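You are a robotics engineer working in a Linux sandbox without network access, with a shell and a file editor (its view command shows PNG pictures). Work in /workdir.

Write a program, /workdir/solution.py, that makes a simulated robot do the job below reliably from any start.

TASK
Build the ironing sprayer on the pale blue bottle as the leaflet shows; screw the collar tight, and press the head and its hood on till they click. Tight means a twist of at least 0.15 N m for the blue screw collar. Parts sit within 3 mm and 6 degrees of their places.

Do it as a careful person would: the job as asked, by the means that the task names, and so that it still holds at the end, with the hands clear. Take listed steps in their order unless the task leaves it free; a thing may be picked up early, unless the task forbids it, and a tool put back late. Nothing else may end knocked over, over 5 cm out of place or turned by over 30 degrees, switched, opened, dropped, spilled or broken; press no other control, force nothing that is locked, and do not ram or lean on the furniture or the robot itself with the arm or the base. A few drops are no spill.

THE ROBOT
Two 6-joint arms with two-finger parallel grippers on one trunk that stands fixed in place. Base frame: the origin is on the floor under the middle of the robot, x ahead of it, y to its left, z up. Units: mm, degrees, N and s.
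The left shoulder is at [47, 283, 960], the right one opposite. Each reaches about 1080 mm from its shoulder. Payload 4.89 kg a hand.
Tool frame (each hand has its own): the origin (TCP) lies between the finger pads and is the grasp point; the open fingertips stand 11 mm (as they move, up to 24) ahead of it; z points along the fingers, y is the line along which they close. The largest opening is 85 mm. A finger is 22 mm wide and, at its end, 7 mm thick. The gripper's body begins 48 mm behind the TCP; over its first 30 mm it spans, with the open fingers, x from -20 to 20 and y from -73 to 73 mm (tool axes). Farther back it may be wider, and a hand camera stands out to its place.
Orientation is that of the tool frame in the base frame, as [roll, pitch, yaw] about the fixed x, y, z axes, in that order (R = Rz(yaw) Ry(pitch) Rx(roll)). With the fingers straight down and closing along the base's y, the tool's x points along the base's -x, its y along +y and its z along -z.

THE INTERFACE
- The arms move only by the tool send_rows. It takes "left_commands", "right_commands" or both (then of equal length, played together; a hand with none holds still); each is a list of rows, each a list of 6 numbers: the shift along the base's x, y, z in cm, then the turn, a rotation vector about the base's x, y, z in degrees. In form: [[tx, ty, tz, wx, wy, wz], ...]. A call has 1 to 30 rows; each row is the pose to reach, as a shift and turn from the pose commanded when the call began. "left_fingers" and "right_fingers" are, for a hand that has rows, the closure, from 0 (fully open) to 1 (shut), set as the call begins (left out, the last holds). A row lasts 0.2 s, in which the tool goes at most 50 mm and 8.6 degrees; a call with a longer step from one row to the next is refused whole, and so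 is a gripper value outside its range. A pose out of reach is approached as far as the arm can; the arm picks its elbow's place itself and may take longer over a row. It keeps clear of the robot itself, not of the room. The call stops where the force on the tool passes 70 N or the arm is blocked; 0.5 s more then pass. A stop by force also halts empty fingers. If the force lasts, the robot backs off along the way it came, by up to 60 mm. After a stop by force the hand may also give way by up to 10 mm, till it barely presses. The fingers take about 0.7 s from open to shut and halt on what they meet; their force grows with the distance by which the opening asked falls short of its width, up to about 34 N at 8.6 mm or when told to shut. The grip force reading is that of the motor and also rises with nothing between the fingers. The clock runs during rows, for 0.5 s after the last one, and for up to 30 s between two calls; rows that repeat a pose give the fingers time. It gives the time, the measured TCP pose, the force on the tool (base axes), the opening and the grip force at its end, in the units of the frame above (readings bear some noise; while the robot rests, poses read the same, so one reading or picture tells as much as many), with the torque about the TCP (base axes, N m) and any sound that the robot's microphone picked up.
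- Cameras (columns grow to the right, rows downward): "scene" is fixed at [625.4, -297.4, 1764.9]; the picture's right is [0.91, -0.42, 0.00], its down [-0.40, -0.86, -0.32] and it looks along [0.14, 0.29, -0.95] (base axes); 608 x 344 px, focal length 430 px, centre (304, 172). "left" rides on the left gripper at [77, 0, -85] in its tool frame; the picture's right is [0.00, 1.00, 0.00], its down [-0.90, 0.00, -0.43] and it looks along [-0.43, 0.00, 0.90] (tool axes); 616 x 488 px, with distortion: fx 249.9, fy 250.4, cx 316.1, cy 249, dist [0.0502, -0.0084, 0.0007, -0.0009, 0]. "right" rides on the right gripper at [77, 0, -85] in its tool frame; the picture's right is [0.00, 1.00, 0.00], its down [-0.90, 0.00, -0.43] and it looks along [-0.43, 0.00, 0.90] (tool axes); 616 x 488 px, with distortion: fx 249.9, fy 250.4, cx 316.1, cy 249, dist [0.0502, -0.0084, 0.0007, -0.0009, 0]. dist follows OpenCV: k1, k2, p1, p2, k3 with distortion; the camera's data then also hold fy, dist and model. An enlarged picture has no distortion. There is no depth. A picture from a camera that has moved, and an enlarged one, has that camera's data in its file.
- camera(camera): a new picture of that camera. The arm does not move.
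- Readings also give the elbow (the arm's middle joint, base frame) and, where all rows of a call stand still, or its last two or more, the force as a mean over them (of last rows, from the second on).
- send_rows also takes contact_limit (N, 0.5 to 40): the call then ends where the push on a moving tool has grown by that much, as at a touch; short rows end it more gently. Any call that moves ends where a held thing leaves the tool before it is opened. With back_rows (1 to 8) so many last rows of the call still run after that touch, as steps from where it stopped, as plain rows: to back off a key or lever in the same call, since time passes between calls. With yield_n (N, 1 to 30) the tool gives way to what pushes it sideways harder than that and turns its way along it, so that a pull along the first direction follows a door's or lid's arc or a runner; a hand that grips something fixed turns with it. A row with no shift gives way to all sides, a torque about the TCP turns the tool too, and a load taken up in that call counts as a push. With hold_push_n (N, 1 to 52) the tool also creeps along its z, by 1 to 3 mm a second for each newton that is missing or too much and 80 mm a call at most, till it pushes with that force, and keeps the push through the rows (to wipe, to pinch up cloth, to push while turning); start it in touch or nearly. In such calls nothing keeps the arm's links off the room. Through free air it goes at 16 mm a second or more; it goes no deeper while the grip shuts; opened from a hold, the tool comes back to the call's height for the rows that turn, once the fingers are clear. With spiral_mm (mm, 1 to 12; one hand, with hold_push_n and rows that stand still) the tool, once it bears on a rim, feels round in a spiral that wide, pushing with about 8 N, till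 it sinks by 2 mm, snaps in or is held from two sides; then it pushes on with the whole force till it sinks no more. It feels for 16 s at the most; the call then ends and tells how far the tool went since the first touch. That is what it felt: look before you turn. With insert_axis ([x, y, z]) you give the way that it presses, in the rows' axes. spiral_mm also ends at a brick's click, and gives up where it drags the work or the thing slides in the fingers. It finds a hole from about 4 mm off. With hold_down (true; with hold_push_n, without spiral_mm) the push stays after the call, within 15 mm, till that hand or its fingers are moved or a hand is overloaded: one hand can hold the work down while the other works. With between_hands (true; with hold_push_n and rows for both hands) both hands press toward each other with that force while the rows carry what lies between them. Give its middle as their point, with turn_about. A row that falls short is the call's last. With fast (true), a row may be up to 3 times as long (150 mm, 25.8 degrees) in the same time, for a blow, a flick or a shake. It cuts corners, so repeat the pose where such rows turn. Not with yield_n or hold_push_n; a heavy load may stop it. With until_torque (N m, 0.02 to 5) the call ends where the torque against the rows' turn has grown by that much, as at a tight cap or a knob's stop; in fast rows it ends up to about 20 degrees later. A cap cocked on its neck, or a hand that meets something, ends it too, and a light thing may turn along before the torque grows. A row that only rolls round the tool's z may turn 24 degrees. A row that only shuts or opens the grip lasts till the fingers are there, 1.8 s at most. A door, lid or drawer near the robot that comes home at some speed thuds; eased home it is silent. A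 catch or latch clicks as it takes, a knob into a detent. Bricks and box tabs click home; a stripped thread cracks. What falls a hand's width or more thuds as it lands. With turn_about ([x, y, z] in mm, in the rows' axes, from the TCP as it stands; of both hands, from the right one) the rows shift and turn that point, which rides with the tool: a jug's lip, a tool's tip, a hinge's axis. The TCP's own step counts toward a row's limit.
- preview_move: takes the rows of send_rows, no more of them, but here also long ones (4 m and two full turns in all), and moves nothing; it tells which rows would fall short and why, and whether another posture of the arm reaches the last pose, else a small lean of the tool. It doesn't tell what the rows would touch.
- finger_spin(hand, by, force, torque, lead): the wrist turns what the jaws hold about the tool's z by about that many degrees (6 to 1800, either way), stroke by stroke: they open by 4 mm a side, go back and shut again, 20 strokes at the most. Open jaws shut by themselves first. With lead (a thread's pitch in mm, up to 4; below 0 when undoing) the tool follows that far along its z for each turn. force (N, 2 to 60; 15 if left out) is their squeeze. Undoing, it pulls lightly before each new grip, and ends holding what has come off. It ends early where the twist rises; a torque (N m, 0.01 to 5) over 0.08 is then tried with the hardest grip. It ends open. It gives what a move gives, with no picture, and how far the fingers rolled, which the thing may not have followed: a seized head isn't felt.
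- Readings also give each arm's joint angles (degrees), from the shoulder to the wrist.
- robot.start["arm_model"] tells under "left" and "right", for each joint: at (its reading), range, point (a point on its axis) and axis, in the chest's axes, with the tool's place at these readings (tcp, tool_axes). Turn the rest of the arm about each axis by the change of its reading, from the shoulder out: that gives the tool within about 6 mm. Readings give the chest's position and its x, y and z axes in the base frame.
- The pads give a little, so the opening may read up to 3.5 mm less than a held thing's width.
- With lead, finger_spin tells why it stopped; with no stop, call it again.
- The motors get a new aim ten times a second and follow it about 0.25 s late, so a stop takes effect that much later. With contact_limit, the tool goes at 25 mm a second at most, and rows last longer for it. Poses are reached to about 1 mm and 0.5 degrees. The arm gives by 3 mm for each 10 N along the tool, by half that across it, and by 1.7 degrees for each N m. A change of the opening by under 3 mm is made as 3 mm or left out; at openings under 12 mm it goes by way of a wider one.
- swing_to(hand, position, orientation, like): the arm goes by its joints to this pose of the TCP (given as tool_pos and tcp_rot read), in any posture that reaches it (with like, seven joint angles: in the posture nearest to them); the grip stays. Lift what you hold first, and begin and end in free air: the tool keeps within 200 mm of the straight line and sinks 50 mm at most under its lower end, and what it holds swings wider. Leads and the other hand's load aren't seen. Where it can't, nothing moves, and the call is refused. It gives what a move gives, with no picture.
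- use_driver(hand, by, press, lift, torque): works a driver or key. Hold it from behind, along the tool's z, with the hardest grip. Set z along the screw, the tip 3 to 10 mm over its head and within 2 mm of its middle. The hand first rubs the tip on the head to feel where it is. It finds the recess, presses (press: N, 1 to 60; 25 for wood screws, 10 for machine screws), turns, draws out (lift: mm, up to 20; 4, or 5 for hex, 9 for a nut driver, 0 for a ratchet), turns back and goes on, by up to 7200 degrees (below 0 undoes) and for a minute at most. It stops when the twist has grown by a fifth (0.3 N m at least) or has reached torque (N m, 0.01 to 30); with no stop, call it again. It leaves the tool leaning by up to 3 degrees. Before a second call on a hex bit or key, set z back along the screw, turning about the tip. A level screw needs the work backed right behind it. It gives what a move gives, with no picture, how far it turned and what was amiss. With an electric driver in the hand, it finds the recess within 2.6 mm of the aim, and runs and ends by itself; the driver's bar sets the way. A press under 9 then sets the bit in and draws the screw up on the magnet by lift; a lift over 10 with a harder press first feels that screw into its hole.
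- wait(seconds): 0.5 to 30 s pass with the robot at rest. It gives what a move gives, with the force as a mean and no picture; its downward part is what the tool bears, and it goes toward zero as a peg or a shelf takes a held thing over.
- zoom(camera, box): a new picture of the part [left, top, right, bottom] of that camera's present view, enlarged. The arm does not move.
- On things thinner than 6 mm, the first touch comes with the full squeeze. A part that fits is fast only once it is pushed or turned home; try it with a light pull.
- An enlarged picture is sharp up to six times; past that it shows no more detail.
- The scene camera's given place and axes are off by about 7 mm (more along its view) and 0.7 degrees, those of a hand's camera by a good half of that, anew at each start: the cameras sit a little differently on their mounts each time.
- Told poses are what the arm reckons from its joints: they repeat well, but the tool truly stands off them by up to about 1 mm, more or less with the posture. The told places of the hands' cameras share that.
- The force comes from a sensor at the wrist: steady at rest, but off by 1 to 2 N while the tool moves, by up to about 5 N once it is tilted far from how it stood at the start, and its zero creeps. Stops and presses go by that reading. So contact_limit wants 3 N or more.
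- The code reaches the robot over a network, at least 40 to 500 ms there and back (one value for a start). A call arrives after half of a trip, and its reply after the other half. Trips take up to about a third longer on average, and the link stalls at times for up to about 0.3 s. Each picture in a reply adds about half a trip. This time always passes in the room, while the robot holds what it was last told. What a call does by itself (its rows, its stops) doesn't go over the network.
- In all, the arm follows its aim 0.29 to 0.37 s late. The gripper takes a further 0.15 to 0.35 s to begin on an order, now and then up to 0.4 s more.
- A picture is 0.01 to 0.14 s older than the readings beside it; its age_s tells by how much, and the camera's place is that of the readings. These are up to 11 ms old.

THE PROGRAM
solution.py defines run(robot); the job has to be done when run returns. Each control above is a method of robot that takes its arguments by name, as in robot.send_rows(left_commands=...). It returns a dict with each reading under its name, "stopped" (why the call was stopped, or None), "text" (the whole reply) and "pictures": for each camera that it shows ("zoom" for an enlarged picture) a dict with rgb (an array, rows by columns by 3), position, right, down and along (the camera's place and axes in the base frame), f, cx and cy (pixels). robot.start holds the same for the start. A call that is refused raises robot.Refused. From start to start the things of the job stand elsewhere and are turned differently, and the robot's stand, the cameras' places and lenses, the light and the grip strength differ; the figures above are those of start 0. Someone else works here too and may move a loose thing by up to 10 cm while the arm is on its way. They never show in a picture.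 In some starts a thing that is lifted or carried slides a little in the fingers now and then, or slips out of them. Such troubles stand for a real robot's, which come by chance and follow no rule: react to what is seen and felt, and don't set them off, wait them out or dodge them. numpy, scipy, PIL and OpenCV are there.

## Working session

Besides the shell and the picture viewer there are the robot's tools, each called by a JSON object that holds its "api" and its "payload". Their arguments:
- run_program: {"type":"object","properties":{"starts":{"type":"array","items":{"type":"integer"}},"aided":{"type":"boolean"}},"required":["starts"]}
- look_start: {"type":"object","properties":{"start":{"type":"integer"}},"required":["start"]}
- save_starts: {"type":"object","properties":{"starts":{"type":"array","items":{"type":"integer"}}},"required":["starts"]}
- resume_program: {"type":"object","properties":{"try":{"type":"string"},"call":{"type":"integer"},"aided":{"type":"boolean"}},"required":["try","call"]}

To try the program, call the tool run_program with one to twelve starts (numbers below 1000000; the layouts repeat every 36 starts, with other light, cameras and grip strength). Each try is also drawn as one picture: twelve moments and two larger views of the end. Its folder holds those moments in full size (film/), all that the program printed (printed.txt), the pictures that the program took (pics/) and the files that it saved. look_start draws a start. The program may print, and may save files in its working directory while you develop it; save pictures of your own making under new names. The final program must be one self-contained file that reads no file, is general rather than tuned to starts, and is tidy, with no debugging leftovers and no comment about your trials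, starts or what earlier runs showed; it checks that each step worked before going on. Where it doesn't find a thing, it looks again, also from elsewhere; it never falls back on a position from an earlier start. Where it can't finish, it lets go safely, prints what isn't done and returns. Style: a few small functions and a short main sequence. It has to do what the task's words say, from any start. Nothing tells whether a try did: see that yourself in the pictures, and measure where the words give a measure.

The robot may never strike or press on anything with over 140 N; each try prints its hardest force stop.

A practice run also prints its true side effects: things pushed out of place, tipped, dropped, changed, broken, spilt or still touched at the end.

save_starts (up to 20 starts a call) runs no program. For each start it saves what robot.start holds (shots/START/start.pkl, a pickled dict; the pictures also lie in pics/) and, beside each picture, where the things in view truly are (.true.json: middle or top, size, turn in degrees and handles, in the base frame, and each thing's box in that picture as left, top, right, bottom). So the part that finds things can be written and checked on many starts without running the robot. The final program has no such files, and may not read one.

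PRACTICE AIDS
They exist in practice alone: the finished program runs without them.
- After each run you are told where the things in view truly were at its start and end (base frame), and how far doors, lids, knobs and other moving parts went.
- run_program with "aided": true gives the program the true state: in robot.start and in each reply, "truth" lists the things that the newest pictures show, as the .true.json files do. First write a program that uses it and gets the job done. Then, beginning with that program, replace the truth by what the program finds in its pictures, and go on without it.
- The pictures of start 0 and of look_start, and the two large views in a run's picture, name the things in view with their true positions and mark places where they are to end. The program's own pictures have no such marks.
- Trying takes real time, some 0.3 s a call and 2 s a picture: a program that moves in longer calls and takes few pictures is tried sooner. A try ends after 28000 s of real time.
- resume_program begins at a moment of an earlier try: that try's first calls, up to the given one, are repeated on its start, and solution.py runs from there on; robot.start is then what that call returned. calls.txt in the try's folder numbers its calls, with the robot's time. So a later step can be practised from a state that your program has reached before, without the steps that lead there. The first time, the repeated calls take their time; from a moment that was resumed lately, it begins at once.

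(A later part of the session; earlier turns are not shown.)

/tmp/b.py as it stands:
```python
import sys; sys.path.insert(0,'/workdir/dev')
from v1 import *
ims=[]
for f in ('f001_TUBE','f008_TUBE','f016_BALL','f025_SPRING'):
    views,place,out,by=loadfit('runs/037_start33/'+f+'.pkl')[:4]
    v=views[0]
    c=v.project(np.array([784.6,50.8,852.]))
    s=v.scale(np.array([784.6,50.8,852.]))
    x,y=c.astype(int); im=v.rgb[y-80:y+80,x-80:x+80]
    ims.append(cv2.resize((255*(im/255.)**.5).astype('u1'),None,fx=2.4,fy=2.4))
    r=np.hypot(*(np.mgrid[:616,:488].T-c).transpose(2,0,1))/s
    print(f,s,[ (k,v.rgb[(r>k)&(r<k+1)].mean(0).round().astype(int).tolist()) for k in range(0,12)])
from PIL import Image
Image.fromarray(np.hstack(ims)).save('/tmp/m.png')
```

```bash
cd /workdir; sed -n 520,810p dev/b.py
```

```text
    middle = apply(bench.places[head], [10, 0, 18]) if head in bench.mounted else apply(bench.rim, [0, 0, 30])
    hand.other.park()
    hand.travel(hand.vantage(middle, yaw, -20, 235, 16), 1030)
    hand.other.watch(bench.rim, yaw - 15 * hand.sign)
    return hand


def find_on_bottle(bench, part):
    """A part that slipped out over the bottle may have stayed there, or even have fallen into its place."""
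    if part in HIDDEN:
        raise InPlace if seen_in_barrel(bench, bench.right, part) else Trouble(f"the {part.name} was not found")
    hand, screens = face_top(bench), [(bench.stack(), bench.rim)]
    if head in bench.mounted:
        measure_head(bench, hand)
        screens.append((head_group(bench, riders(bench)), bench.places[head]))
    seat, way = bench.seat(part), np.eye(3)[0 if part in (trigger, nozzle) else 2]
    views = hand.look_with_both(apply(seat, part.middle + 10 * way), 48)
    starts = [seat @ pose(out * way) @ tipped(*lean) for lean in sorted(product((0, 12, -12), repeat=2), key=norm) for out in range(0, 40, 7)]
    fits = (fit(part.shape, views, start, [2, 2, 2, 3, 3, 0 if part.round else 3], 6, screens) for start in starts)
    place, score = best_fit((each for each in fits if (inv(seat) @ each[0])[:3, 3] @ way > -1.8), 0.7)
    if score < 0.42:
        raise Trouble(f"the {part.name} was not found")
    bench.places[part], bench.slack[part] = place, (inv(seat) @ place)[0, 3]
    if part in (trigger, nozzle) or is_seated(part, place, seat):
        raise InPlace


# ---------------------------------------------------------------- picking up

Option = namedtuple("Option", "merit room hand grip place")


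def grip_options(ground, places, choices):
    """Of the choices (hand, grip), the earlier preferred, and of a part's poses: those within reach and with room."""
    for (rank, (hand, grip)), place in product(enumerate(choices), places):
        tool = place @ grip.tool
        if abs(tool[2, 1]) < 0.2 and hand.reaches(tool) and hand.reaches(raised(tool, 45)):
            room = ground.room(tool, gripper_points(grip.width))
            if room and norm(apply(tool, [0, 0, -200]) - hand.other.parking[:3, 3]) > 300:
                awkward = abs(hand.yaw(tool) - hand.toward(place) - 170 * hand.sign * (tool[2, 0] > 0)) / 200
                yield Option(room - 6 * (room < 3) - 6 * grip.askew - 4 * rank / len(choices) - awkward, room, hand, grip, place)


def by_merit(options):
    return sorted(options, key=lambda option: -option[0])


def is_held(hand, width):
    return hand.squeeze > 2.5 and abs(hand.width + 0.2 - width) < 3.5


def check_hold(hand, width):
    if not is_held(hand, width):
        raise Trouble("the part is not in the fingers as it should be")


def take(bench, part, hand, grip, place):
    """Close in on a part, grip it and lift it."""
    pegged = part is trigger and bench.on_stand(part)
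    hand.other.park()
    hand.open_to(grip.width + 22)
    hand.travel(raised(place @ grip.tool, 42))
    view = hand.look(apply(place, part.middle), min(part.size + 6, 36))
    place, score = fit_loose(part, Group(TRIGGER, POST) if pegged else part.shape, [view], place, bench.screens(part))
    if score < 0.45:
        raise Trouble(f"the {part.name} is not where it was seen")
    goal = place @ grip.tool
    hand.open_to(grip.width + 9)
    hand.settle(raised(goal, 30))
    bench.upset.add(part)
    if hand.glide(goal, contact_limit=5):
        raise Trouble(f"the fingers met something beside the {part.name}")
    hand.settle(goal)
    hand.open_to(grip.width / 5 if grip.askew else grip.width - part.squeeze)
    grip = grip._replace(width=hand.width) if grip.askew else grip
    check_hold(hand, grip.width)
    hand.part, hand.load = part, grip
    if pegged:
        hand.move(shifted(hand.aim, 16 * place[:3, 0]), step=3)
    hand.move(raised(hand.aim, 45), step=12)
    check_hold(hand, grip.width)


def free_spot(bench, ground, side):
    """An empty spot on the mat, as near as may be to a handy one on the given side."""
    grid = np.mgrid[-1:1.01:0.04, -1:1.01:0.04].reshape(2, -1).T
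    disc = np.c_[grid, np.ones(len(grid))][norm(grid, axis=1) <= 1]
    spots = sorted(np.mgrid[-165:-40:15, -390:391:15].reshape(2, -1).T, key=lambda spot: norm(spot - [-150, side]))
    for radius in (60, 45, 30):
        for spot in spots[:200]:
            if ground.room(bench.board @ pose([*spot, 0]), disc * [radius, radius, 2]):
                return bench.board @ pose([*spot, 0])
    raise Trouble("there is no free spot on the mat")


def let_go(bench, hand, lift, wider=11):
    bench.places[hand.part] = held_pose(hand)
    hand.release(lift, wider)


def set_down(bench, hand, place):
    hand.travel(raised(place @ hand.load.tool, 15))
    hand.glide(raised(place @ hand.load.tool, -0.5), contact_limit=3)
    let_go(bench, hand, 60, 24)


def put_aside(bench, hand):
    """Set what the hand holds, if anything, on a free spot."""
    if hand.load:
        place = pose(free_spot(bench, bench.ground(hand.part), 200 * hand.sign)[:3, 3], held_pose(hand)[:3, :3])
        points = np.vstack([hand.part.cloud, apply(hand.load.tool, gripper_points(hand.load.width))])
        set_down(bench, hand, raised(place, -(points @ place[2, :3]).min()))


@lru_cache(maxsize=None)
def pinches(part, rest):
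    """Grips that can be lowered onto a part lying in the rest of this number; the firm and upright ones first."""
    cloud, grips = apply(part.rests[rest], part.cloud), []
    swept = np.vstack([cloud - [0, 0, lift] for lift in (0, 6, 12, 20, 30)])
    middle, size = cloud.mean(axis=0), np.ptp(cloud, axis=0)
    heights = {1.5, 4.3, max(4.3, size[2] / 2 - 4), max(4.3, size[2] - 9)}
    yaws = np.arange(0, 360, 180 if part.spins_freely(part.rests[rest]) else 22.5)
    for yaw, lean, shift, height in product(yaws, (0, 8, -8, 20, -20, 35, -35, 46, -46, 56), (0, 1, -1), heights):
        spot, askew = middle + shift * np.maximum(0.3 * size, 8) * spin(yaw)[:, 0], yaw % 90 > 0
        tip = pose(spot, attitude(yaw, lean)) @ pose([np.clip(lean / 3.5, -11, 11), 0, 0])
        tip = raised(tip, height - apply(tip, [[11, 0, 0], [-11, 0, 0]])[:, 2].min())
        x, y, z = apply(inv(tip), swept).T
        inset = np.minimum(11 - abs(x), -z)
        held, passed = y[:len(cloud)][inset[:len(cloud)] > 1.5], y[inset > -0.7]
        if len(held) > (400 if askew else 5) and np.ptp(passed) < min(np.ptp(held) + 0.8 + 4 * askew, 72) and z[abs(x) < 22].min() > -44:
            width = round(np.ptp(passed) + 0.3)
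            tool = inv(part.rests[rest]) @ tip @ pose([0, (passed.min() + passed.max()) / 2, -fingertip(width)])
            grips.append((min(len(held) / len(cloud), 0.5) - abs(lean) / 150, Grip(tool, width, askew)))
    return [grip for _, grip in by_merit(grips)]


def drop(grip, rest):
    """How far above a resting pose the part has to be let go for the gripper to clear the mat."""
    return max(0, 1.4 - apply(rest @ grip.tool, gripper_points(grip.width))[:, 2].min())


def tippings(bench, part, start, end):
    """The choices (hand, grip) that take a part from the rest of one number to that of another."""
    grips = [grip for grip in pinches(part, start) if start == end or not grip.askew and drop(grip, part.rests[end]) < 9]
    return list(product(bench.hands_near(part), sorted(grips, key=lambda grip: drop(grip, part.rests[end]))))


def reposition(bench, part, working):
    """Set a part down in the open, tipped and turned toward a pose in which one of the working grips can take it."""
    ground, start, moves = bench.ground(part), bench.places[part], []
    now = int(np.argmin([norm(rest[2, :3] - start[2, :3]) for rest in part.rests]))
    spot = free_spot(bench, ground, 0 if part is trigger else 200 * working[0][0].sign)
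    for number, rest in enumerate(part.rests[:now + 1]):
        goals = [pose(rotation=spin(yaw)) @ rest for yaw in range(0, 360, 12)]
        goals = [spot @ shifted(goal, apply(goal, part.middle) * [-1, -1, 0]) for goal in goals]
        for onward in (working, *(tippings(bench, part, number, better) for better in range(number))):
            handy = [any(option.room > 3 for option in grip_options(ground, [goal], onward)) for goal in goals]
            if any(handy):
                break
        progress = 13 if onward is working else (12 - number) * (number < now)
        margins = np.sum([np.roll(handy, k) for k in range(-2, 3)], axis=0)
        for lift in by_merit(grip_options(ground, part.alike(start)[::2], tippings(bench, part, now, number)))[:16]:
            fall = drop(lift.grip, rest)
            moves += [(progress + lift.merit - fall / 2 + margin + put.merit / 3, lift, put.place) for goal, margin in zip(goals, margins)
                      for put in grip_options(ground, [raised(goal, fall)], [(lift.hand, lift.grip)])]
    if not moves:
        raise Trouble(f"there is no room to grip the {part.name}")
    _, lift, goal = by_merit(moves)[0]
    take(bench, part, lift.hand, lift.grip, lift.place)
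    set_down(bench, lift.hand, goal)


def pick(bench, part, working):
    """Find a part and take it in one of the working grips, given as (hand, grip). Returns the hand."""
    for hand in bench.hands:
        if hand.part is part and hand.ready:
            return hand
        put_aside(bench, hand)
    for _ in range(7):
        find(bench, part)
        for option in by_merit(grip_options(bench.ground(part), part.alike(bench.places[part]), working)):
            if option.room > 1 or bench.on_stand(part):
                take(bench, part, option.hand, option.grip, option.place)
                option.hand.ready = True
                return option.hand
        reposition(bench, part, working)
    raise Trouble(f"the {part.name} cannot be gripped")


def held_pose(hand):
    return hand.tool @ inv(hand.load.tool)


def measure_held(hand, part, screens):
    """See with both cameras how the part sits in the fingers by now: it may have slid or swung between the pads."""
    check_hold(hand, hand.load.width)
    views = hand.look_with_both(apply(held_pose(hand), part.middle), part.size + 8)
    pads, give = pose([0, 0, fingertip(hand.width) - 5]), [2, 0.3, 2, 0, 0, 0] if part is ball else [2, 0.3, 2, 0.7, 2.5, 0.7]

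    def swung(swing):
        held = tipped(swing) @ inv(hand.load.tool @ pads)
        place, score = fit(Group((part.shape, held)), views, hand.tool @ pads, give, 7, screens, hand.tool[:3, :3])
        return inv(place @ held) @ hand.tool, score - abs(swing) / 150

    swings = sorted(np.arange(-7, 8) * 90 / part.size, key=abs)
    tool, score = best_fit((swung(swing) for swing in swings if abs(swing) < 18), 0.8)
    if score < 0.3:
        hand.ready = False
        raise Trouble(f"the {part.name} is not seen in the fingers")
    hand.load = Grip(tool, hand.load.width)


# ---------------------------------------------------------------- the round parts

def find_axis(bench, hand, part):
    """How far the bottle's top has moved in its pocket, by the camera of the hand that holds the part."""
    view = hand.look(apply(bench.rim, [0, 0, 15 * (piston in bench.mounted)]), 27)
    rim, score = fit(bench.stack(), [view], bench.rim, [2, 2, 0, 0, 0, 0], 5, [(part.shape, held_pose(hand))])
    if score < 0.3:
        raise Trouble("the bottle's top is not seen")
    return rim[:3, 3] - bench.rim[:3, 3]


def line_up(bench, hand, part, above, standoff):
    """Look at the bottle's top and at the held part from beside `above`, then hold the part there, on the axis."""
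    carry_to(bench, hand, above @ pose([-standoff, 0, 6]))
    offset = find_axis(bench, hand, part)
    measure_held(hand, part, [(bench.stack(), bench.rim)])
    start = shifted(above, offset) @ hand.load.tool
    hand.move(raised(start, 6))
    hand.settle(start)


def carry_to(bench, hand, place):
    """Carry the held part to a pose near the bottle, and bring the other hand's camera to bear."""
    goal = place @ hand.load.tool
    hand.travel(goal, goal[2, 3] + 12)
    hand.other.watch(bench.rim, heading(hand.tool[:3, 2]))


def lower_in(bench, part):
    """Bring a round part over the neck, lower it as far as the fingers can go, and let it sink home."""
    flat = 6 if barrel in bench.mounted else 3 * (seal in bench.mounted)
    clear = 4 + (ROD_TOP if piston in bench.mounted else flat)
    above = {hand: raised(bench.rim, clear) @ pose(rotation=spin(hand.toward(bench.rim) - 5 * hand.sign)) for hand in bench.hands}
    hand = pick(bench, part, [(hand, grip) for hand in bench.hands_near(part) for grip in part.grips
                              if hand.reaches(raised(above[hand], 6) @ grip.tool)])
    line_up(bench, hand, part, above[hand], 75 if part is ball else 38)
    fingers = apply(hand.load.tool, gripper_points(hand.load.width))[:, 2].min()
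    depth = -3 if part is collar else max(flat + 1 - fingers, part.seat[2, 3] - 1)
    hand.glide(raised(hand.tool, depth - clear), contact_limit=7 if part is tube else 3.5)
    if held_pose(hand)[2, 3] - bench.rim[2, 3] > depth + 2.5 + 3 * (part is collar):
        raise Trouble(f"the {part.name} does not go in")
    check_hold(hand, hand.load.width)
    let_go(bench, hand, 45)
    bench.places[part] = bench.seat(part)
    if not (seen_in_barrel if part in HIDDEN else seen_on_neck)(bench, hand, part):
        raise Trouble(f"the {part.name} is not seen in its place")


def is_seated(part, place, seat):
    return abs(place[2, 3] - seat[2, 3]) < 2 + (part is collar) and tilt(inv(seat) @ place) < 5


def seen_on_neck(bench, hand, part):
    seat = bench.seat(part)
    views = hand.look_with_both(apply(seat, [0, 0, part.high[2] - 6]), 26)
    place, score = fit(part.shape, views, seat, [1, 1, 2, 2, 2, 0], 4, [(bench.stack(), bench.rim)])
    return score > 0.4 and is_seated(part, place, seat)


def seen_in_barrel(bench, hand, part):
    """Look straight down the barrel and compare the middle of its floor with the floor's edge:
    the tube hides the bottle's blue, the ball shines in the middle, and the spring at the edge as well."""
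    hand.other.park()
    hand.open_to(60)
    hand.travel(hand.vantage(bench.rim[:3, 3], hand.toward(bench.rim) + 175 * hand.sign, 35, 165, -10))
    view = hand.look(apply(bench.rim, [0, 0, -20]), 18)
    place, score = fit(BARREL, [view], bench.seat(barrel), [1, 1, 0, 0, 0, 0], 3)
    spots = [view.project(apply(place, ring(radius, 12)[:, :3])).astype(int) for radius in (1.5, 5.8)]
    red, green, _ = np.subtract(*[np.median(view.image[each[:, 1], each[:, 0]], axis=0) for each in spots])
    return score > 0.7 and {tube: green - red < 0.1, ball: green > 0.3, spring: green < 0.5}[part]


def screw_collar(bench, part):
    """Turn the collar stroke by stroke until a slow stroke meets well over the twist asked for."""
    hand = min(bench.hands, key=lambda hand: norm((bench.rim[:3, 3] - hand.base)[:2]))
    toward, height, stiff = hand.toward(bench.rim), 0.0, False

    def at(yaw, height):
        return pose(apply(bench.rim, [0, 0, height + 28.5]), attitude(toward + yaw, -35))
```

```bash
cd /workdir; sed -n 810,1100p dev/b.py
```

```text
        return pose(apply(bench.rim, [0, 0, height + 28.5]), attitude(toward + yaw, -35))

    sweep = next((yaw for yaw in (45, 40, 35, 30) if hand.reaches(at(yaw, 20)) and hand.reaches(at(-yaw, 20))), 20)
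    hand.other.watch(bench.rim, toward + 5 * hand.sign)
    hand.open_to(47)
    hand.travel(at(sweep, 30))
    for stroke in range(36):
        if stroke % 3 == 0 or stiff:
            height = collar_height(bench, [hand.other.look(apply(bench.rim, [0, 0, height + 10]), 30)], height)
        hand.open_to(47)
        hand.settle(at(sweep, height))
        hand.open_to(28)
        check_hold(hand, 35.8)
        if stiff and hand.play([at(sweep - yaw, height) for yaw in np.arange(1.5, 33, 1.5)], until_torque=0.27):
            break
        height = max(height - sweep / 60, part.seat[2, 3])
        stiff = not stiff and hand.move(at(-sweep, height), until_torque=0.27)
    else:
        raise Trouble("the collar does not get tight")
    hand.move(raised(pose(at(0, height)[:3, 3], spin(3) @ hand.tool[:3, :3]), -6), step=1.5, contact_limit=5)
    hand.release(45)
    if abs(collar_height(bench, hand.look_with_both(bench.rim[:3, 3], 30), height) - part.seat[2, 3]) > 2:
        raise Trouble("the collar is stuck before it is down")


def collar_height(bench, views, guess):
    seen, score = fit(COLLAR, views, raised(bench.rim, guess), [1, 1, 2, 1, 1, 0], 4)
    if score < 0.35:
        raise Trouble("the collar is not seen")
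    return seen[2, 3] - bench.rim[2, 3]


# ---------------------------------------------------------------- the head and its parts

def head_pose(bench, yaw):
    return pose(apply(bench.rim, head.seat[:3, 3]), spin(yaw))


def working_heading(bench):
    """The heading for the nose while its parts go on: as near the leaflet's as the right arm's reach allows."""
    def strain(yaw):
        _, wrist, last = bench.right.posture(head_pose(bench, yaw) @ pose([53, 0, 18]) @ trigger.grips[1].tool)
        return max(norm(wrist), STRETCH - 12) + 100 * (abs(last) > 162)

    return min(np.arange(NOSE_HEADING, 20, -3), key=strain)


def nose_heading(bench):
    return heading(bench.places[head][:3, 0])


def press_till_click(bench, hand, stroke):
    """Press the held part along a stroke until it is hard to move, ease off, and let go if it has clicked."""
    start, hand.clicked = hand.tool, False
    hand.move(shifted(hand.aim, stroke), step=2, contact_limit=26)
    hand.move(pose(hand.tool[:3, 3] + [0, 0, 1], start[:3, :3]), step=4)
    if not hand.clicked:
        raise Trouble(f"the {hand.part.name} does not click on")
    let_go(bench, hand, 40)


def riders(bench):
    """The parts that sit loosely on the nose."""
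    return [part for part in (trigger, nozzle) if part in bench.mounted]


def head_group(bench, parts):
    """The head, with its hood once that is on, and these parts on its nose."""
    body = Group(HEAD, (HOOD, hood.seat)) if hood in bench.mounted else HEAD
    return Group(body, *[(part.shape, shifted(part.seat, [bench.slack[part], 0, 0])) for part in parts])


def measure_head(bench, hand, screens=()):
    """Note where the head, which can swivel and nod, is just now, and how far the parts on its nose stand forward.
    A part that is missing from it has to be put on again."""
    views = hand.look_with_both(apply(bench.places[head], [12, 0, 16]), 44)
    whole, give, along = head_group(bench, riders(bench)), [1.5, 1.5, 1, 2, 2, 4], {}
    changes = sorted(product((0, 3, -3, 7, -7, 12, -12), (0, 3, -3, 6.5, 10, 14)), key=norm)
    starts = [(bench.places[head], 4)] + [(head_pose(bench, nose_heading(bench) + swivel) @ tipped(nod), 10) for swivel, nod in changes]
    place, _ = best_fit((fit(whole, views, start, give, reach, screens) for start, reach in starts), 0.66)
    members = {part: (shape, place @ seat) for part, (shape, seat) in zip([head, *riders(bench)], whole.members)}
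    for part, (shape, guess) in members.items():
        others = [member for each, member in members.items() if each is not part]
        found, score = fit(shape, views, guess, [3, 0.3, 0.3, 0.3, 1, 0.3], 10, [*screens, *others], place[:3, :3])
        if score < 0.35:
            bench.done = [step for step in bench.done if step.part is not part or part is head]
            raise Trouble(f"the {part.name} is not seen in its place")
        along[part] = (inv(place) @ found)[0, 3]
    bench.slack.update({part: along[part] - along[head] - part.seat[0, 3] for part in riders(bench)})
    bench.places[head] = fit(head_group(bench, riders(bench)), views, place @ pose([along[head], 0, 0]), give, 0, screens)[0]


def handle_head(bench, goal):
    """Grip the head lengthwise, which drives trigger and nozzle home, and bring it to a pose."""
    start = bench.places[head]
    back, front = -25.5 if hood in bench.mounted else -20, 45.6 + bench.slack[nozzle] if nozzle in bench.mounted else 41.8
    for lean, hand, side in product((-30, 30, -40, 40, -50, 50), bench.hands, (-90, 90)):
        grip = pad_grip([(back + front) / 2, 0, 18], front - back, side, lean, (0, 6))
        tools = [raised(place, lift) @ grip.tool for place in (start, goal) for lift in (30, 0)]
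        if not hand.load and all(map(hand.reaches, tools)) and abs(hand.yaw(tools[1]) - hand.yaw(tools[3])) < 120:
            break
    else:
        raise Trouble("the head is out of reach")
    hand.other.park()
    hand.open_to(85.5)
    hand.travel(tools[0], 1030)
    if hand.glide(tools[1], contact_limit=5):
        raise Trouble("the fingers met something beside the head")
    hand.settle(tools[1])
    hand.open_to(grip.width - 5)
    change = np.r_[(goal - start)[:3, 3], turn_vector(goal[:3, :3] @ start[:3, :3].T)]
    hand.move(*[nudged(start, k * change) @ grip.tool for k in np.linspace(0, 1, int(norm(change) / 3) + 2)])
    hand.settle(tools[3])
    hand.release(45)
    bench.places[head] = goal


def set_straight(bench, yaw, tolerance):
    """See to it that the head is upright with its nose at this heading, and that the nozzle is home.
    The head is set a little back, as its weight tips the piston forward in its guide."""
    goal = head_pose(bench, yaw)
    measure_head(bench, face_top(bench))
    for spare in (0, 0, 0, 2):
        error, loose = inv(goal) @ bench.places[head], bench.slack[nozzle] if nozzle in bench.mounted else 0
        if max(norm(turn_vector(error[:3, :3])), norm(error[:2, 3]) - 0.5, 2 * loose) < tolerance + spare:
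            return
        handle_head(bench, goal @ tipped(-1.5))
        measure_head(bench, face_top(bench))
    raise Trouble("the head does not stay straight")


def press_head(bench, part):
    """Set the head on the piston's rod and press it down until it clicks."""
    hand = pick(bench, part, [(bench.right, part.grips[0])])
    seat = bench.seat(part)
    line_up(bench, hand, part, raised(seat, ROD_TOP + 4 - part.seat[2, 3]), 65)
    press_till_click(bench, hand, [0, 0, -36])
    bench.places[part] = seat


def offset_on_head(bench, hand, part):
    """Measure the head and the held part; returns the part's offset from its place, in the head's axes."""
    measure_head(bench, hand, [(part.shape, held_pose(hand))])
    measure_held(hand, part, [(head_group(bench, riders(bench)), bench.places[head])])
    return (inv(bench.seat(part)) @ held_pose(hand))[:3, 3]


def off_seat(bench, hand, part, offset):
    """The tool pose that holds the part at an offset from its place on the head; tipped back where the arm is too short."""
    tools = [bench.seat(part) @ pose(offset) @ tipped(-back) @ hand.load.tool for back in range(9)]
    return next((tool for tool in tools if hand.reaches(tool, 0)), tools[0])


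def glide_to(bench, hand, part, offset, **options):
    return hand.glide(shifted(hand.tool, (bench.seat(part) @ pose(offset) - held_pose(hand))[:3, 3]), **options)


def grips_at_head(bench, part, lead):
    """The right hand works from behind the head, as steeply as its reach allows, and the left hand from the front."""
    behind = [grip for grip in part.grips if grip.tool[0, 2] > 0]
    handy = [grip for grip in behind if bench.right.reaches(bench.seat(part) @ pose(lead) @ grip.tool)] or behind[-1:]
    return [(bench.right, grip) for grip in handy] + [(bench.left, grip) for grip in part.grips[len(behind):]]


def bring_to_head(bench, part, lead):
    """Pick up a part and hold it at the offset `lead` from its place on the head. Returns the hand."""
    if not bench.left.load:
        set_straight(bench, working_heading(bench), 4.5)
    hand = pick(bench, part, grips_at_head(bench, part, lead))
    if hand is bench.left:
        set_straight(bench, NOSE_HEADING, 4.5)
    height = 62 if part is trigger else 35
    carry_to(bench, hand, bench.seat(part) @ pose([65 * hand.sign, 0, height]))
    offset_on_head(bench, hand, part)
    hand.move(off_seat(bench, hand, part, [lead[0], 0, height + 8]), off_seat(bench, hand, part, lead), step=15)
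    return hand


def bottle_lean(bench, hand):
    """How far forward, along the nose, the bottle leans at the height of the head."""
    seat, axes = bench.rim @ collar.seat, spin(nose_heading(bench))
    place, _ = fit(COLLAR, [hand.look(apply(bench.rim, [0, 0, 5]), 40)], seat, [3, 0.3, 0.3, 0, 1, 0], 12, axes=axes)
    return 1.3 * (place - seat)[:3, 3] @ axes[:, 0]


def slide_on(bench, part):
    """Slide the trigger or the nozzle along the nose in stages. Where it catches the bottle tips: back off and aim anew.
    Once the part is on the nose, the head gives way about its foot and takes on the part's attitude."""
    gap = 44.5 - part.low[0] - part.seat[0, 3]
    hand = bring_to_head(bench, part, [gap + 3, 0, 0])
    foot, upright = (bench.places[head] @ inv(head.seat))[:3, 3], bottle_lean(bench, hand.other)
    aims, wanted = cycle([(0, 0.4), (-0.4, 0.9), (0.4, 0), (0, 1.3), (0, -0.3)]), -np.inf
    try:
        for stage in range(12):
            x, y, z = offset_on_head(bench, hand, part)
            if x < gap - 6 and np.hypot(y, z) > 4.5:
                break
            if x < 0.5 * stage:
                bench.slack[part] = x
                return let_go(bench, hand, 35)
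            if x > wanted + 2.5:
                aim = next(aims)
            if x > gap - 6:
                hand.settle(off_seat(bench, hand, part, [gap, *aim]))
                x, wanted, track = gap, gap - 9, bench.seat(part)
            else:
                wanted, track = max(x - 10, -0.7), pose(foot, held_pose(hand)[:3, :3]) @ head.seat @ part.seat
            _, y, z = (inv(track) @ held_pose(hand))[:3, 3]
            hand.glide(shifted(hand.tool, track[:3, :3] @ [wanted - x, aim[0] - y, aim[1] - z]), contact_limit=5)
            tipping = upright - bottle_lean(bench, hand.other)
            if tipping > 0.7:
                hand.glide(shifted(hand.tool, track[:3, 0] * (tipping + 3 * (tipping > 1.5))))
        raise Trouble(f"the {part.name} does not go onto the nose")
    finally:
        if hand.load:
            x = (inv(bench.seat(part)) @ held_pose(hand))[0, 3]
            hand.glide(shifted(hand.tool, bench.places[head][:3, 0] * (gap + 3 - x)))


def press_hood(bench, part):
    """Lower the hood a little behind its place so that its back wall clears the head, draw it forward and press.
    If its rim lands on the head, lift it and aim anew."""
    hand = bring_to_head(bench, part, [-1.5, 0, 25])
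    for aim in ((-1.6, 0), (-2.2, 0), (-1.6, 1.2), (-1.6, -1.2)):
        offset_on_head(bench, hand, part)
        hand.settle(off_seat(bench, hand, part, [*aim, 20]))
        if not glide_to(bench, hand, part, [*aim, 8], contact_limit=4):
            glide_to(bench, hand, part, [0.2, 0, 4], contact_limit=4)
            return press_till_click(bench, hand, -25 * bench.places[head][:3, 2])
        glide_to(bench, hand, part, [*aim, 25])
    raise Trouble("the hood does not go over the head")


def square_up(bench, part):
    set_straight(bench, NOSE_HEADING, 3)


# ---------------------------------------------------------------- the job

Step = namedtuple("Step", "name action part")
STEPS = [*[Step(f"put on the {part.name}", lower_in, part) for part in PARTS[:8]],
         Step("screw the collar tight", screw_collar, collar), Step("press on the head", press_head, head),
         Step("slide on the trigger", slide_on, trigger), Step("slide on the nozzle", slide_on, nozzle),
         Step("press on the hood", press_hood, hood), Step("set the head straight", square_up, head)]


def stand_back(bench, empty_handed):
    """Take both hands clear. Unless they are to be empty, a part that is held well stays in the hand."""
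    for hand in bench.hands:
        if not (hand.load and is_held(hand, hand.load.width)):
            hand.release(30)
        elif empty_handed or not hand.ready:
            put_aside(bench, hand)
    for hand in bench.hands:
        hand.park()


def succeeds(robot, action, *arguments):
    try:
        action(*arguments)
    except InPlace:
        pass
    except (Trouble, robot.Refused) as trouble:
        print("Trouble:", trouble)
        return False
    return True


def run(robot):
    bench = Bench(robot)
    if not succeeds(robot, find_board, bench):
        return print("Not done: the bottle was not found, so nothing is built.")
    work(robot, bench)


def work(robot, bench):
    troubles = Counter()
    while todo := [step for step in STEPS if step not in bench.done]:
        step = todo[0]
        if succeeds(robot, step.action, bench, step.part):
            bench.done.append(step)
            continue
        troubles[step] += 1
        if troubles[step] > 1:
            bench.upset.add(step.part)
        any(succeeds(robot, stand_back, bench, troubles[step] % 3 == 0) for _ in range(2))
        if troubles[step] == 9:
            return print("Not done:", "; ".join(step.name for step in todo))
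    for hand in bench.hands:
        hand.park()
    print("The sprayer is built.")
```

```bash
cd /workdir; cat dev/dbg.py dev/x5.py mk.sh lg.sh res.sh dev/w.py; cat dev/v5.py; sed -n 1,80p dev/v1.py; cat dev/dry.py
```

```text
# ======== DEV ========
import pickle, os, time, sys, traceback
from PIL import Image
np.set_printoptions(precision=2, suppress=True, linewidth=200)
LOG=open('log.txt','w',buffering=1)
def log(*a): print(*a,file=LOG)
_fit=fit; _n=[0]; CALLS=[0]; TRUTH={}; T0=time.time()
def shape_name(s): return next((k for k,v in globals().items() if v is s and k.isupper()),'grp')
def overlay(shape,view,place,screens=()):
    im=np.ascontiguousarray((255*(view.rgb/255.)**.8).astype('u1'))
    _,px,_=view.outline(shape,place,screens)
    for p in px: cv2.circle(im,(int(round(p[0]*8)),int(round(p[1]*8))),8,(255,0,255),-1,cv2.LINE_AA,3)
    return im
def fit(shape,views,place,give,reach=0.0,screens=(),axes=np.eye(3)):
    out,score=_fit(shape,views,place,give,reach,screens,axes)
    fr=sys._getframe(1)
    while fr.f_code.co_name in('<genexpr>','<listcomp>','best_fit','fit_loose','swung'): fr=fr.f_back
    by=fr.f_code.co_name
    if by=='inspect' or by=='find_on_bottle' and score<.35: return out,score
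    if by=='seen_in_barrel':
        spots=[views[0].project(apply(out,ring(radius,12)[:,:3])).astype(int) for radius in (1.5,5.8)]
        c=[np.median(views[0].image[e[:,1],e[:,0]],axis=0) for e in spots]; log('  BORE',fr.f_locals['part'].name,np.exp(c[0])-20,np.exp(c[1])-20,f'g-r={c[0][1]-c[1][1]-c[0][0]+c[1][0]:.2f} g={c[0][1]-c[1][1]:.2f}')
    if by=='measure_head':
        SC.append(round(score,2))
        if reach: return out,score
    if by=='bottle_lean': return out,score
    if by=='calibrate': return out,score
    _n[0]+=1; name=f'f{_n[0]:03d}_{shape_name(shape)}'
    im=np.hstack([overlay(shape,v,out,screens) for v in views]); cv2.putText(im,f'{name} {score:.2f} {by}',(5,20),0,.7,(255,255,0),2)
    Image.fromarray(im).save(f'{name}.jpg',quality=85)
    if KEEP: pickle.dump(([dict(rgb=cv2.imencode('.jpg',v.rgb,[1,96])[1],f=v.focal,c=v.centre,camera=v.camera,tool=v.tool,hands=v.hands) for v in views],place,out,by),open(f'{name}.pkl','wb'))
    if by=='measure_held': log(f'  {name} {by} c{CALLS[0]}: d={(inv(place)@out)[:3,3]} r={turn_vector((inv(place)@out)[:3,:3])} s={score:.2f}')
    elif by!='measure_head': log(f'  {name} {by} c{CALLS[0]}: {out[:3,3]} d={out[:3,3]-place[:3,3]} up={np.degrees(out[:2,2])} yaw={heading(out[:3,0]):.1f} s={score:.2f}')
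    return out,score
class Spy:
    def __init__(s,robot): s._r=robot; s.start=robot.start; s.Refused=robot.Refused
    def __getattr__(s,k):
        f=getattr(s._r,k)
        def g(**kw):
            CALLS[0]+=1; r=f(**kw)
            if CALLS[0]>MAXCALLS[0]: raise RuntimeError('too many calls')
            if r.get('truth'):
                for t in (r['truth']['things'] if isinstance(r['truth'],dict) else r['truth']): TRUTH[t['name']]=(CALLS[0],t)
            extra=[l for l in r['text'].split('\n') if l and not l.startswith(('t:','left_','right_','chest','stops so far','left joints','right joints')) and k not in('zoom','camera')]
            if extra: log(f'  [{CALLS[0]} {k} t={r.get("t")}]',' | '.join(extra).replace('the force on the tool changed by as much as was asked; the commanded pose now lies on the row\'s line, as far along as the tool got','contact')[:300])
            if k=='send_rows':
                side='left' if 'left_commands' in kw else 'right'
                TRACE.write(f"{CALLS[0]} {sys._getframe(2).f_code.co_name}<{sys._getframe(3).f_code.co_name} {side} n={len(kw[side+'_commands'])} {r[side+'_tool_pos']} {r[side+'_tcp_rot']} F={r[side+'_force']} T={r[side+'_torque']} w={r[side+'_grip_width']} g={r[side+'_grasp_force']}\n")
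            return r
        return g
TRACE=open('trace.txt','w',buffering=1)
def tr(*names):
    for n,(c,t) in TRUTH.items():
        if c>=CALLS[0]-2 and any(k in n for k in names): log('   T',n,t['centre'],t['yaw'],t['tilt'],t['foot_top_z'])
def logged(name,after=None):
    f=globals()[name]
    def g(*a,**k):
        if after is None: log(f'== {name}',*[x.name for x in a if isinstance(x,Part)],f'c{CALLS[0]} {time.time()-T0:.0f}s')
        try: r=f(*a,**k)
        except Trouble as e: log(f'!! {name} c{CALLS[0]}: {e}'); raise
        if after: after(r,*a)
        return r
    g.__name__=name; globals()[name]=g
for n in ('lower_in','screw_collar','press_head','slide_on','press_hood','square_up','reposition','stand_back','handle_head'): logged(n)
def _cal(r,h,rim): log('  cal',h.side,r[:3,3],(inv(CAMERA)@h.mount)[:3,3],turn_vector((inv(CAMERA)@h.mount)[:3,:3]))
logged('calibrate',_cal)
_take=take; _inspect=inspect
def take(b,p,h,g,place):
    log('  take',p.name,h.side,[k for k,x in enumerate(p.grips) if x is g],f'w={g.width:.1f}{"s"*bool(g.askew)} yaw={h.yaw(place@g.tool):.0f} lean={tilt(place@g.tool@tipped(180)):.0f} room={b.ground(p).room(place@g.tool,gripper_points(g.width))}')
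    return _take(b,p,h,g,place)
def inspect(b,hand,part,places):
    middle, views = apply(places[0], part.middle), []
    look=hand.look
    hand.look=lambda *a: (views.append(look(*a)),views[-1])[1]
    try: ok=_inspect(b,hand,part,places)
    finally: del hand.look
    place=b.places[part]; score=float(ok)
    log(f'  inspect {part.name} n={len(places)} {place[:3,3]} up={place[2,:3]} yaw={heading(place[:3,1])-90:.0f} s={score:.2f}'); tr(part.name)
    _n[0]+=1; Image.fromarray(np.hstack([overlay(part.shape,v,place) for v in views])).save(f'f{_n[0]:03d}_inspect.jpg',quality=85)
    pickle.dump(([dict(rgb=cv2.imencode('.jpg',v.rgb,[1,96])[1],f=v.focal,c=v.centre,camera=v.camera,tool=v.tool,hands=v.hands) for v in views],places,place,part.name),open(f'f{_n[0]:03d}_inspect.pkl','wb'))
    return ok
logged('working_heading',lambda r,*a: log('  heading',r))
logged('offset_on_head',lambda r,*a: log('  offset',r))
def _mh(r,b,*a):
    p=b.places[head]; log(f'  HEAD c{CALLS[0]} {(p-head_pose(b,0))[:3,3]} nod={-np.degrees(p[2,0]):.1f} roll={np.degrees(p[2,1]):.1f} yaw={nose_heading(b):.1f} slack',{q.name:round(float(b.slack[q]),1) for q in riders(b)},SC); SC.clear()
SC=[]
logged('measure_head',_mh)
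logged('set_straight',lambda r,*a: tr('head','trigger','nozzle','bottle'))
logged('bottle_lean',lambda r,*a: log('  lean',round(r,2)))
logged('seen_in_barrel',lambda r,b,h,p: r or (log('  NOT seated'),tr(p.name)))
logged('find_on_bottle')
logged('seen_on_neck',lambda r,b,h,p: r or (log('  NOT seated'),tr(p.name)))
_patches=patches; _s=[0]
def patches(view,board,blanks):
    found=list(_patches(view,board,blanks)); _s[0]+=1
    pickle.dump((dict(rgb=cv2.imencode('.png',view.rgb)[1],f=view.focal,c=view.centre,camera=view.camera,tool=view.tool),board),open(f'survey{_s[0]:02d}.pkl','wb'))
    Image.fromarray(view.rgb).save(f'survey{_s[0]:02d}.jpg',quality=85)
    return found
logged('survey',lambda r,b,h,*a: log('  survey',_s[0],h.side,f'c{CALLS[0]}',' '.join(f'{p.name}:{k[0][0]:.2f}x{len(k)}'+('' if p.stand is not None and abs(k[0][1]-b.board@p.stand).max()<.01 else str((inv(b.board)@k[0][1])[:2,3].round().astype(int).tolist())) for p,k in r.items())))
_run=run
def run(robot):
    try: _run(Spy(robot))
    except Exception: log(traceback.format_exc()); print(traceback.format_exc()[-90:])
    log(f'end c{CALLS[0]} {time.time()-T0:.0f}s')
def dump_state(b):
    st=dict(board=b.board.tolist(),done=len(b.done),slack={p.name:float(x) for p,x in b.slack.items()},places={p.name:q.tolist() for p,q in b.places.items()},hands=[dict(mount=h.mount.tolist(),bias=h.bias.tolist(),elbow=float(min(h.elbow_room,9999)),hue=np.asarray(getattr(h,'mat_colour',0)).tolist()) for h in b.hands])
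    open(f'state{CALLS[0]+OFFSET[0]:04d}.txt','w').write(repr(st))
OFFSET=[0]; MAXCALLS=[900]
def restore(robot,st):
    b=Bench(robot); by={p.name:p for p in PARTS}
    b.board=np.array(st['board']); b.done=STEPS[:st['done'] if 'done' in st else len(st['mounted'])+(len(st['mounted'])>8)]; b.places={by[n]:np.array(q) for n,q in st['places'].items()}
    b.slack={p:st.get('slack',{}).get(p.name,0) for p in (trigger,nozzle)}
    for h,d in zip(b.hands,st['hands']):
        h.mount=np.array(d['mount']); h.bias=np.array(d['bias']); h.elbow_room=d['elbow']; h.mat_colour=np.array(d['hue']); h.read(robot.start); h.aim=h.tool
    return b
def dumping(name):
    f=globals()[name]
    def g(b,*a,**k):
        dump_state(b); return f(b,*a,**k)
    g.__name__=name; globals()[name]=g
for n in ('lower_in','screw_collar','press_head','slide_on','press_hood','square_up'): dumping(n)
STEPS=[s._replace(action=globals()[s.action.__name__]) for s in STEPS]

KEEP=True
_look=Hand.look
def look(self,*a):
    v=_look(self,*a); v.hands=[(h.width,h.tool,h.load and h.load.tool) for h in (self,self.other)]; return v
Hand.look=look

def _sd(r,b,h,place): log(f'  set down {(inv(b.board)@place)[:3,3]} up={place[2,:3]}')
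logged('set_down',_sd)

# deliberate drops
_carry=carry_to; DROPS=set(); RNG=[None]; MAXCALLS[0]=1000
def carry_to(bench,hand,place):
    if hand.part not in DROPS: return _carry(bench,hand,place)
    DROPS.discard(hand.part)
    goal=place@hand.load.tool; h=goal[2,3]+12; hand.aim=hand.tool; poses=[hand.aim]
    for g in [raised(e,max(0,h-e[2,3])) for e in (hand.aim,goal)]+[goal]: poses+=hand.between(poses[-1],hand.within_reach(g),36)
    k=int(RNG[0].integers(2,max(3,len(poses)-4))); name=hand.part.name
    hand.play(poses[1:k])
    log(f'@@ DROP {name} row {k}/{len(poses)} at {(inv(bench.board)@held_pose(hand))[:3,3]}')
    try: hand.play(poses[k:k+6]+poses[k:k+6][-1:],**{hand.side+'_fingers':float(np.clip(1-(hand.width+9)/85.5,0,1))})
    except Trouble: pass
    hand.robot.wait(seconds=1.5); hand.open_to(0); hand.open_to(20)
    hand.robot.camera(camera='scene'); tr(name)
    raise Trouble('dropped on purpose')
def work(robot,bench):
    RNG[0]=np.random.default_rng(int(abs(bench.left.mount[:3,3]).sum()*1e4))
    DROPS.update(PARTS[k] for k in [*RNG[0].choice(8,2,replace=False,p=np.array([1.5,1,1,1.5,1,1,1.5,1.5])/10),*(8+RNG[0].choice(4,2,replace=False))])
    log('@@ plan',[p.name for p in DROPS]); troubles=Counter(); skipped=[]
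    while todo:=[step for step in STEPS if step not in bench.done and step not in skipped]:
        step=todo[0]
        if succeeds(robot,step.action,bench,step.part):
            bench.done.append(step)
            if troubles[step]: log(f'@@ OK {step.name} after {troubles[step]} c{CALLS[0]}')
            continue
        troubles[step]+=1
        if troubles[step]>1: bench.upset.add(step.part)
        any(succeeds(robot,stand_back,bench,troubles[step]%3==0) for _ in range(2))
        if troubles[step]==4:
            log(f'@@ FAILED {step.name} c{CALLS[0]}'); print('FAILED',step.name); skipped.append(step)
            any(succeeds(robot,stand_back,bench,True) for _ in range(2))
            if step.part in (barrel,piston,head): return
    print('end')
def succeeds(robot,action,*a):
    try: action(*a)
    except InPlace: log('@@ in place')
    except (Trouble,robot.Refused) as t: log('@@ trouble',str(t)[:90]); return False
    return True
#!/bin/sh
cd /workdir && cat dev/a.py dev/b.py dev/dbg.py "$@" > solution.py && cat dev/a.py dev/b.py > dev/main.py && python -m py_compile solution.py
#!/bin/sh
# compact log: keeps only the best of consecutive fits by the same caller
python - "$@" <<'P'
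import sys,re
cur=""; lines=open(f'/workdir/runs/{sys.argv[1]}/log.txt').read().split('\n'); out=[]
a=sys.argv[2] if len(sys.argv)>2 else None; z=sys.argv[3] if len(sys.argv)>3 else None; on=a is None; last=None
for l in lines:
    if not on and re.search(a,l): on=True
    elif on and z and re.search(z,l): out.append(l); break
    if not on: continue
    m=re.match(r'  f\d+_\w+ (\w+ c\d+):.* s=([\d.]+)',l)
    if m and last and last[0]==m[1]:
        if float(m[2])>last[1]: out[-1]=l+' +'; last=(m[1],float(m[2]))
        continue
    last=(m[1],float(m[2])) if m else None
    if l.startswith('  survey'):
        p=l.split(); l=' '.join(['  sv']+p[1:3]+[x for x in re.findall(r'[\w]+:[\d.]+x\d+(?:\[[^]]*\])?',l) if cur[-4:] in x.split(':')[0] or x.split(':')[0] in cur])
    if l.startswith('== '): cur=re.sub(r' c\d+.*','',l)
    out.append(re.sub(r' +',' ',l).replace('[ ','[')[:170])
print('\n'.join(out))
P
#!/bin/sh
# res.sh run call extra.py : solution that resumes with the state saved last before that call
cd /workdir
f=$(ls runs/$1/state*.txt | awk -v c=$2 '{n=substr($0,length($0)-7,4)+0; if(n<=c) l=$0} END{print l}')
{ echo; echo "STATE=$(cat $f)"; echo "OFFSET[0]=$2"; echo "def _run(robot): go_on(restore(robot,STATE))"; cat $3; } > /tmp/extra.py
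./mk.sh /tmp/extra.py && echo $f
def go_on(b): work(b.left.robot,b)
exec(open('dev/v1.py').read())
b=bench_from('runs/049_start55/state0689.txt'); b.done=STEPS[:12]; b.slack={trigger:0,nozzle:0}; b.left.elbow_room=600
print({p.name:(inv(b.board)@q)[:3,3].round() for p,q in b.places.items()})
g=b.ground(hood); spot=free_spot(b,g,-200); print((inv(b.board)@spot)[:3,3])
working=grips_at_head(b,hood,[-1.5,0,25]); print(len(working),[h.side for h,_ in working])
for yaw in range(0,360,12):
    goal=pose(rotation=spin(yaw))@hood.rests[0]; goal=spot@shifted(goal,apply(goal,hood.middle)*[-1,-1,0])
    h,gr=working[0]; t=goal@gr.tool
    print(yaw,[ (o.room) for o in grip_options(g,[goal],working)],h.reaches(t),h.reaches(raised(t,45)),g.room(t,gripper_points(gr.width)),round(h.posture(t)[2]),round(norm(h.posture(t)[1])))
print('----')
import glob
for f in sorted(glob.glob('runs/049_start55/f*_inspect.pkl'))[-9:-6]:
    _,places,place,name=pickle.load(open(f,'rb')); b.places[hood]=place
    print(f,name,place[:3,3],heading(place[:3,0]),tilt(place),[o.room for o in grip_options(b.ground(hood),hood.alike(place),working)])
    t=place@working[0][1].tool; h=b.right
    print('  ',abs(t[2,1]),h.reaches(t),h.reaches(raised(t,45)),b.ground(hood).room(t,gripper_points(25)),apply(inv(b.board)@t,gripper_points(25))[:,2].min())
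import sys; sys.path.insert(0,'dev'); sys.path.insert(0,'.')
from main import *
import main, pickle, glob, time
from PIL import Image
np.set_printoptions(precision=2,suppress=True,linewidth=170)
class Fake: start=pickle.load(open('shots/0/start.pkl','rb'))
def loadfit(f):
    vs,place,out,by=pickle.load(open(f,'rb'))
    views=[View(dict(rgb=cv2.imdecode(d['rgb'],1),f=d['f'],cx=d['c'][0]+.5,cy=d['c'][1]+.5),d['tool'],d['camera'],[(finger_shape(w),t) for w,t,_ in d['hands']]) for d in vs]
    return views,place,out,by,vs[0]['hands']
def overlay(shape,view,place,screens=()):
    im=np.ascontiguousarray((255*(view.rgb/255.)**.8).astype('u1'))
    _,px,_=view.outline(shape,place,screens)
    for p in px: cv2.circle(im,(int(round(p[0]*8)),int(round(p[1]*8))),8,(255,0,255),-1,cv2.LINE_AA,3)
    return im
def bench_from(statefile):
    st=eval(open(statefile).read()); b=Bench(Fake); by={p.name:p for p in PARTS}
    b.board=np.array(st['board']); b.places={by[n]:np.array(q) for n,q in st['places'].items()}
    return b
import json
def loadpic(f,statefile,side):
    st=eval(open(statefile).read())['hands'][side=='right']; j=json.load(open(f.replace('.png','.json')))
    j['rgb']=np.array(Image.open(f).convert('RGB')); axes=np.array([j['right'],j['down'],j['along']]).T
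    R=Rotation.from_matrix(axes@CAMERA[:3,:3].T).as_matrix(); tool=pose(np.array(j['position'])-R@CAMERA[:3,3]+st['bias'],R)
    return View(j,tool,tool@np.array(st['mount']),[])
"""Dry run: the program's motions on a kinematic stand-in, with perfect sight. Reports clearances and reach."""
import sys; sys.path.insert(0,'dev'); sys.path.insert(0,'.')
from u1 import *
from scipy.spatial import cKDTree
START=pickle.load(open('shots/0/start.pkl','rb'))
def seg(a,b,r): return np.c_[np.linspace(a,b,int(norm(np.array(a)-b)/20)+2),np.full(int(norm(np.array(a)-b)/20)+2,r)]
def arm(h,tool):
    bearing,w,last=h.posture(tool); across=spin(bearing)[:,1]
    p0=apply(tool,[0,0,-242]); link=np.cross(tool[:3,2],across); link/=norm(link); p1=p0-100*link
    off=across*((p1-h.base)@across); p2=p1-off*0.95
    return np.vstack([seg(p0,p1,48),seg(p1,p2,48),seg(p2,p2+(h.base+[0,0,500]-p2)*0.4,45)])
class Robot:
    class Refused(Exception): pass
    def __init__(s):
        s.start=dict(START); s.cmd={}; s.w={'left':85.3,'right':85.3}; s.notes={}; s.calls=0; s.time=0; s.turned=0
        for side in s.w: s.cmd[side]=pose(START[side+'_tool_pos'],Rotation.from_euler('xyz',START[side+'_tcp_rot'],degrees=True).as_matrix())
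    def note(s,kind,val):
        f=sys._getframe(2); names=[]
        while f: names.append(f.f_code.co_name); part=f.f_locals.get('part',None) if f.f_code.co_name in('lower_in','slide_on','press_hood','press_head','screw_collar','square_up') else None; names+= [part.name] if part else []; f=f.f_back
        names=[n for n in names if n not in('play','move','travel','succeeds','work','run','<module>','one','glide','settle')]
        key=(kind,'<'.join(names[:3]+names[-1:]))
        s.notes[key]=min(s.notes.get(key,1e9),val)
    def send_rows(s,**k):
        side='left' if 'left_commands' in k else 'right'; h=getattr(s.b,side); base=s.cmd[side]; prev=base; s.calls+=1
        if side+'_fingers' in k: s.w[side]=85.5*(1-k[side+'_fingers'])
        ow=s.w[h.other.side]; ot=s.cmd[h.other.side]
        tree=cKDTree(apply(ot,gripper_points(round(ow))[::5])); oarm=arm(h.other,ot)
        mine=gripper_points(round(s.w[side]))[::7]
        for r in k[side+'_commands']:
            p=pose(base[:3,3]+np.array(r[:3])*10,turn(r[3:])@base[:3,:3]); s.time+=.2
            if norm(p[:3,3]-prev[:3,3])>50 or norm(turn_vector(p[:3,:3]@prev[:3,:3].T))>8.6: s.note('STEP',0)
            if norm(p[:3,3]-prev[:3,3])+norm(p[:3,:3]-prev[:3,:3])*100>3 or r is k[side+'_commands'][-1]:
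                pts=apply(p,mine); marm=arm(h,p)
                ds=(tree.query(pts,distance_upper_bound=60)[0].min(),(tree.query(marm[:,:3])[0]-marm[:,3]).min(),
                      (norm(pts[::3,None]-oarm[:,:3],axis=2)-oarm[:,3]).min(),(norm(marm[:,None,:3]-oarm[:,:3],axis=2)-oarm[:,3]-marm[:,3:]).min()); d=min(ds)
                if d<LIM: s.note(f'hands{np.argmin(ds)}',d)
                _,w,last=h.posture(p)
                if norm(w)>814.5 or norm(w)>811.5 and norm(p[:3,3]-prev[:3,3])<5 and h.load: s.note('reach',817-norm(w))
                if abs(last)>172: s.note('joint',180-abs(last))
                if s.b.board is not None:
                    allp=np.vstack([pts]+([apply(p@inv(h.load.tool),h.part.cloud[::10])] if h.load else []))
                    q=apply(inv(s.b.board),allp); top=125 if piston not in s.b.mounted else 163 if head not in s.b.mounted else 183
                    if norm(p[:3,3]-prev[:3,3])>13:
                        d=np.hypot(np.maximum(norm(q[:,:2],axis=1)-(18 if head not in s.b.mounted else 46),0),np.maximum(q[:,2]-top,0)).min()
                        if d<10 and norm(p[:3,3]-prev[:3,3])>16: s.note('bottle',d)
                    if (s.b.board[1,3]+590-np.r_[pts[:,1],marm[:,1]+48]).min()<30: s.note('wall',(s.b.board[1,3]+590-np.r_[pts[:,1],marm[:,1]+48]).min())
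            prev=p
        s.cmd[side]=p; s.time+=1; stop=None
        if 'until_torque' in k:
            s.turned+=1; stop='asked' if s.turned>1 else None
        out=dict(stopped=stop,text='snap')
        for sd in s.w:
            out.update({sd+'_tool_pos':s.cmd[sd][:3,3].copy(),sd+'_tcp_rot':Rotation.from_matrix(s.cmd[sd][:3,:3]).as_euler('xyz',degrees=True),sd+'_grasp_force':9,sd+'_grip_width':s.w[sd]})
        return out
LIM=24
main.is_held=lambda *a:True
main.fit=lambda shape,views,place,*a,**k:(place,1.0)
class V:
    evidence=lambda *a:0
Hand.look=lambda *a:V()
def snap(b,p):
    q=b.places[p]
    if b.on_stand(p): return q
    rest=min(p.rests,key=lambda r:norm(r[2,:3]-q[2,:3])); return raised(q,762+rest[2,3]-q[2,3])
main.sightings=lambda b,v,bl:{p:[(1,snap(b,p))]*(2 if p is hood or p in b.upset else 1) for p in PARTS if p not in b.mounted}
main.collar_height=lambda *a:-9.5
def fake_head(b,hand,screens=()):
    if nozzle in b.mounted and not hasattr(b,'nodded'): b.nodded=1; b.places[head]=b.places[head]@tipped(6.5)
main.measure_head=fake_head
main.measure_held=lambda *a:None
def fake_bore(b,h,p):
    h.other.park(); h.open_to(60); h.travel(h.vantage(b.rim[:3,3],h.toward(b.rim)+175*h.sign,35,165,-10)); return True
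main.seen_in_barrel=fake_bore
OUT=[]; _take=main.take
def take(b,p,h,g,place):
    k=[k for k,x in enumerate(p.grips) if x is g]; room=b.ground(p).room(place@g.tool,gripper_points(g.width))
    if not k or room<5 or VERBOSE or p in(trigger,nozzle) and k[0]: OUT.append(f'{p.name[:3]}:{h.side[0].upper()}{k[0] if k else "p"}r{room}')
    return _take(b,p,h,g,place)
main.take=take; VERBOSE=False
def make(s):
    T=truth(s); r=Robot(); b=r.b=Bench(r)
    B=np.array(T['yellow guide bush']['centre'])+[120,110,0] if 'yellow guide bush' in T else np.array(T['white spray head']['centre'])+[120,259,0]
    b.left.elbow_room=B[1]+490
    for h in b.hands: h.park()
    for h in b.hands:
        for yaw, lean, distance, above in ((-45, -38, 190, 5), (0, -45, 170, 10), (45, -35, 280, 5), (130, 38, 260, 10),(155, 35, 170, -10), (155, 42, 280, -10)):
            rim=pose([B[0],B[1],886.5]); h.move(h.vantage(rim[:3,3],h.toward(rim)+h.sign*yaw,lean,distance,above))
        h.park()
    b.board=pose([B[0],B[1],762])
    for p in PARTS:
        if p in (barrel,spring,piston,collar,hood):
            t=T[NAMES[p.name]]; b.places[p]=pose([*t['centre'][:2],762],spin(0 if p.round else t['yaw']+180))
        else: b.places[p]=b.board@p.stand
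    return r,b
def one(s):
    r,b=make(s); OUT.clear(); t=time.time(); work(r,b)
    print(s,b.board[:2,3],*OUT,f'calls {r.calls} {time.time()-t:.0f}s',flush=True)
    for (kind,where),v in r.notes.items(): print(f'     {kind} {v:.0f} {where}')
if __name__=='__main__':
    for s in map(int,sys.argv[1:]): one(s)
```

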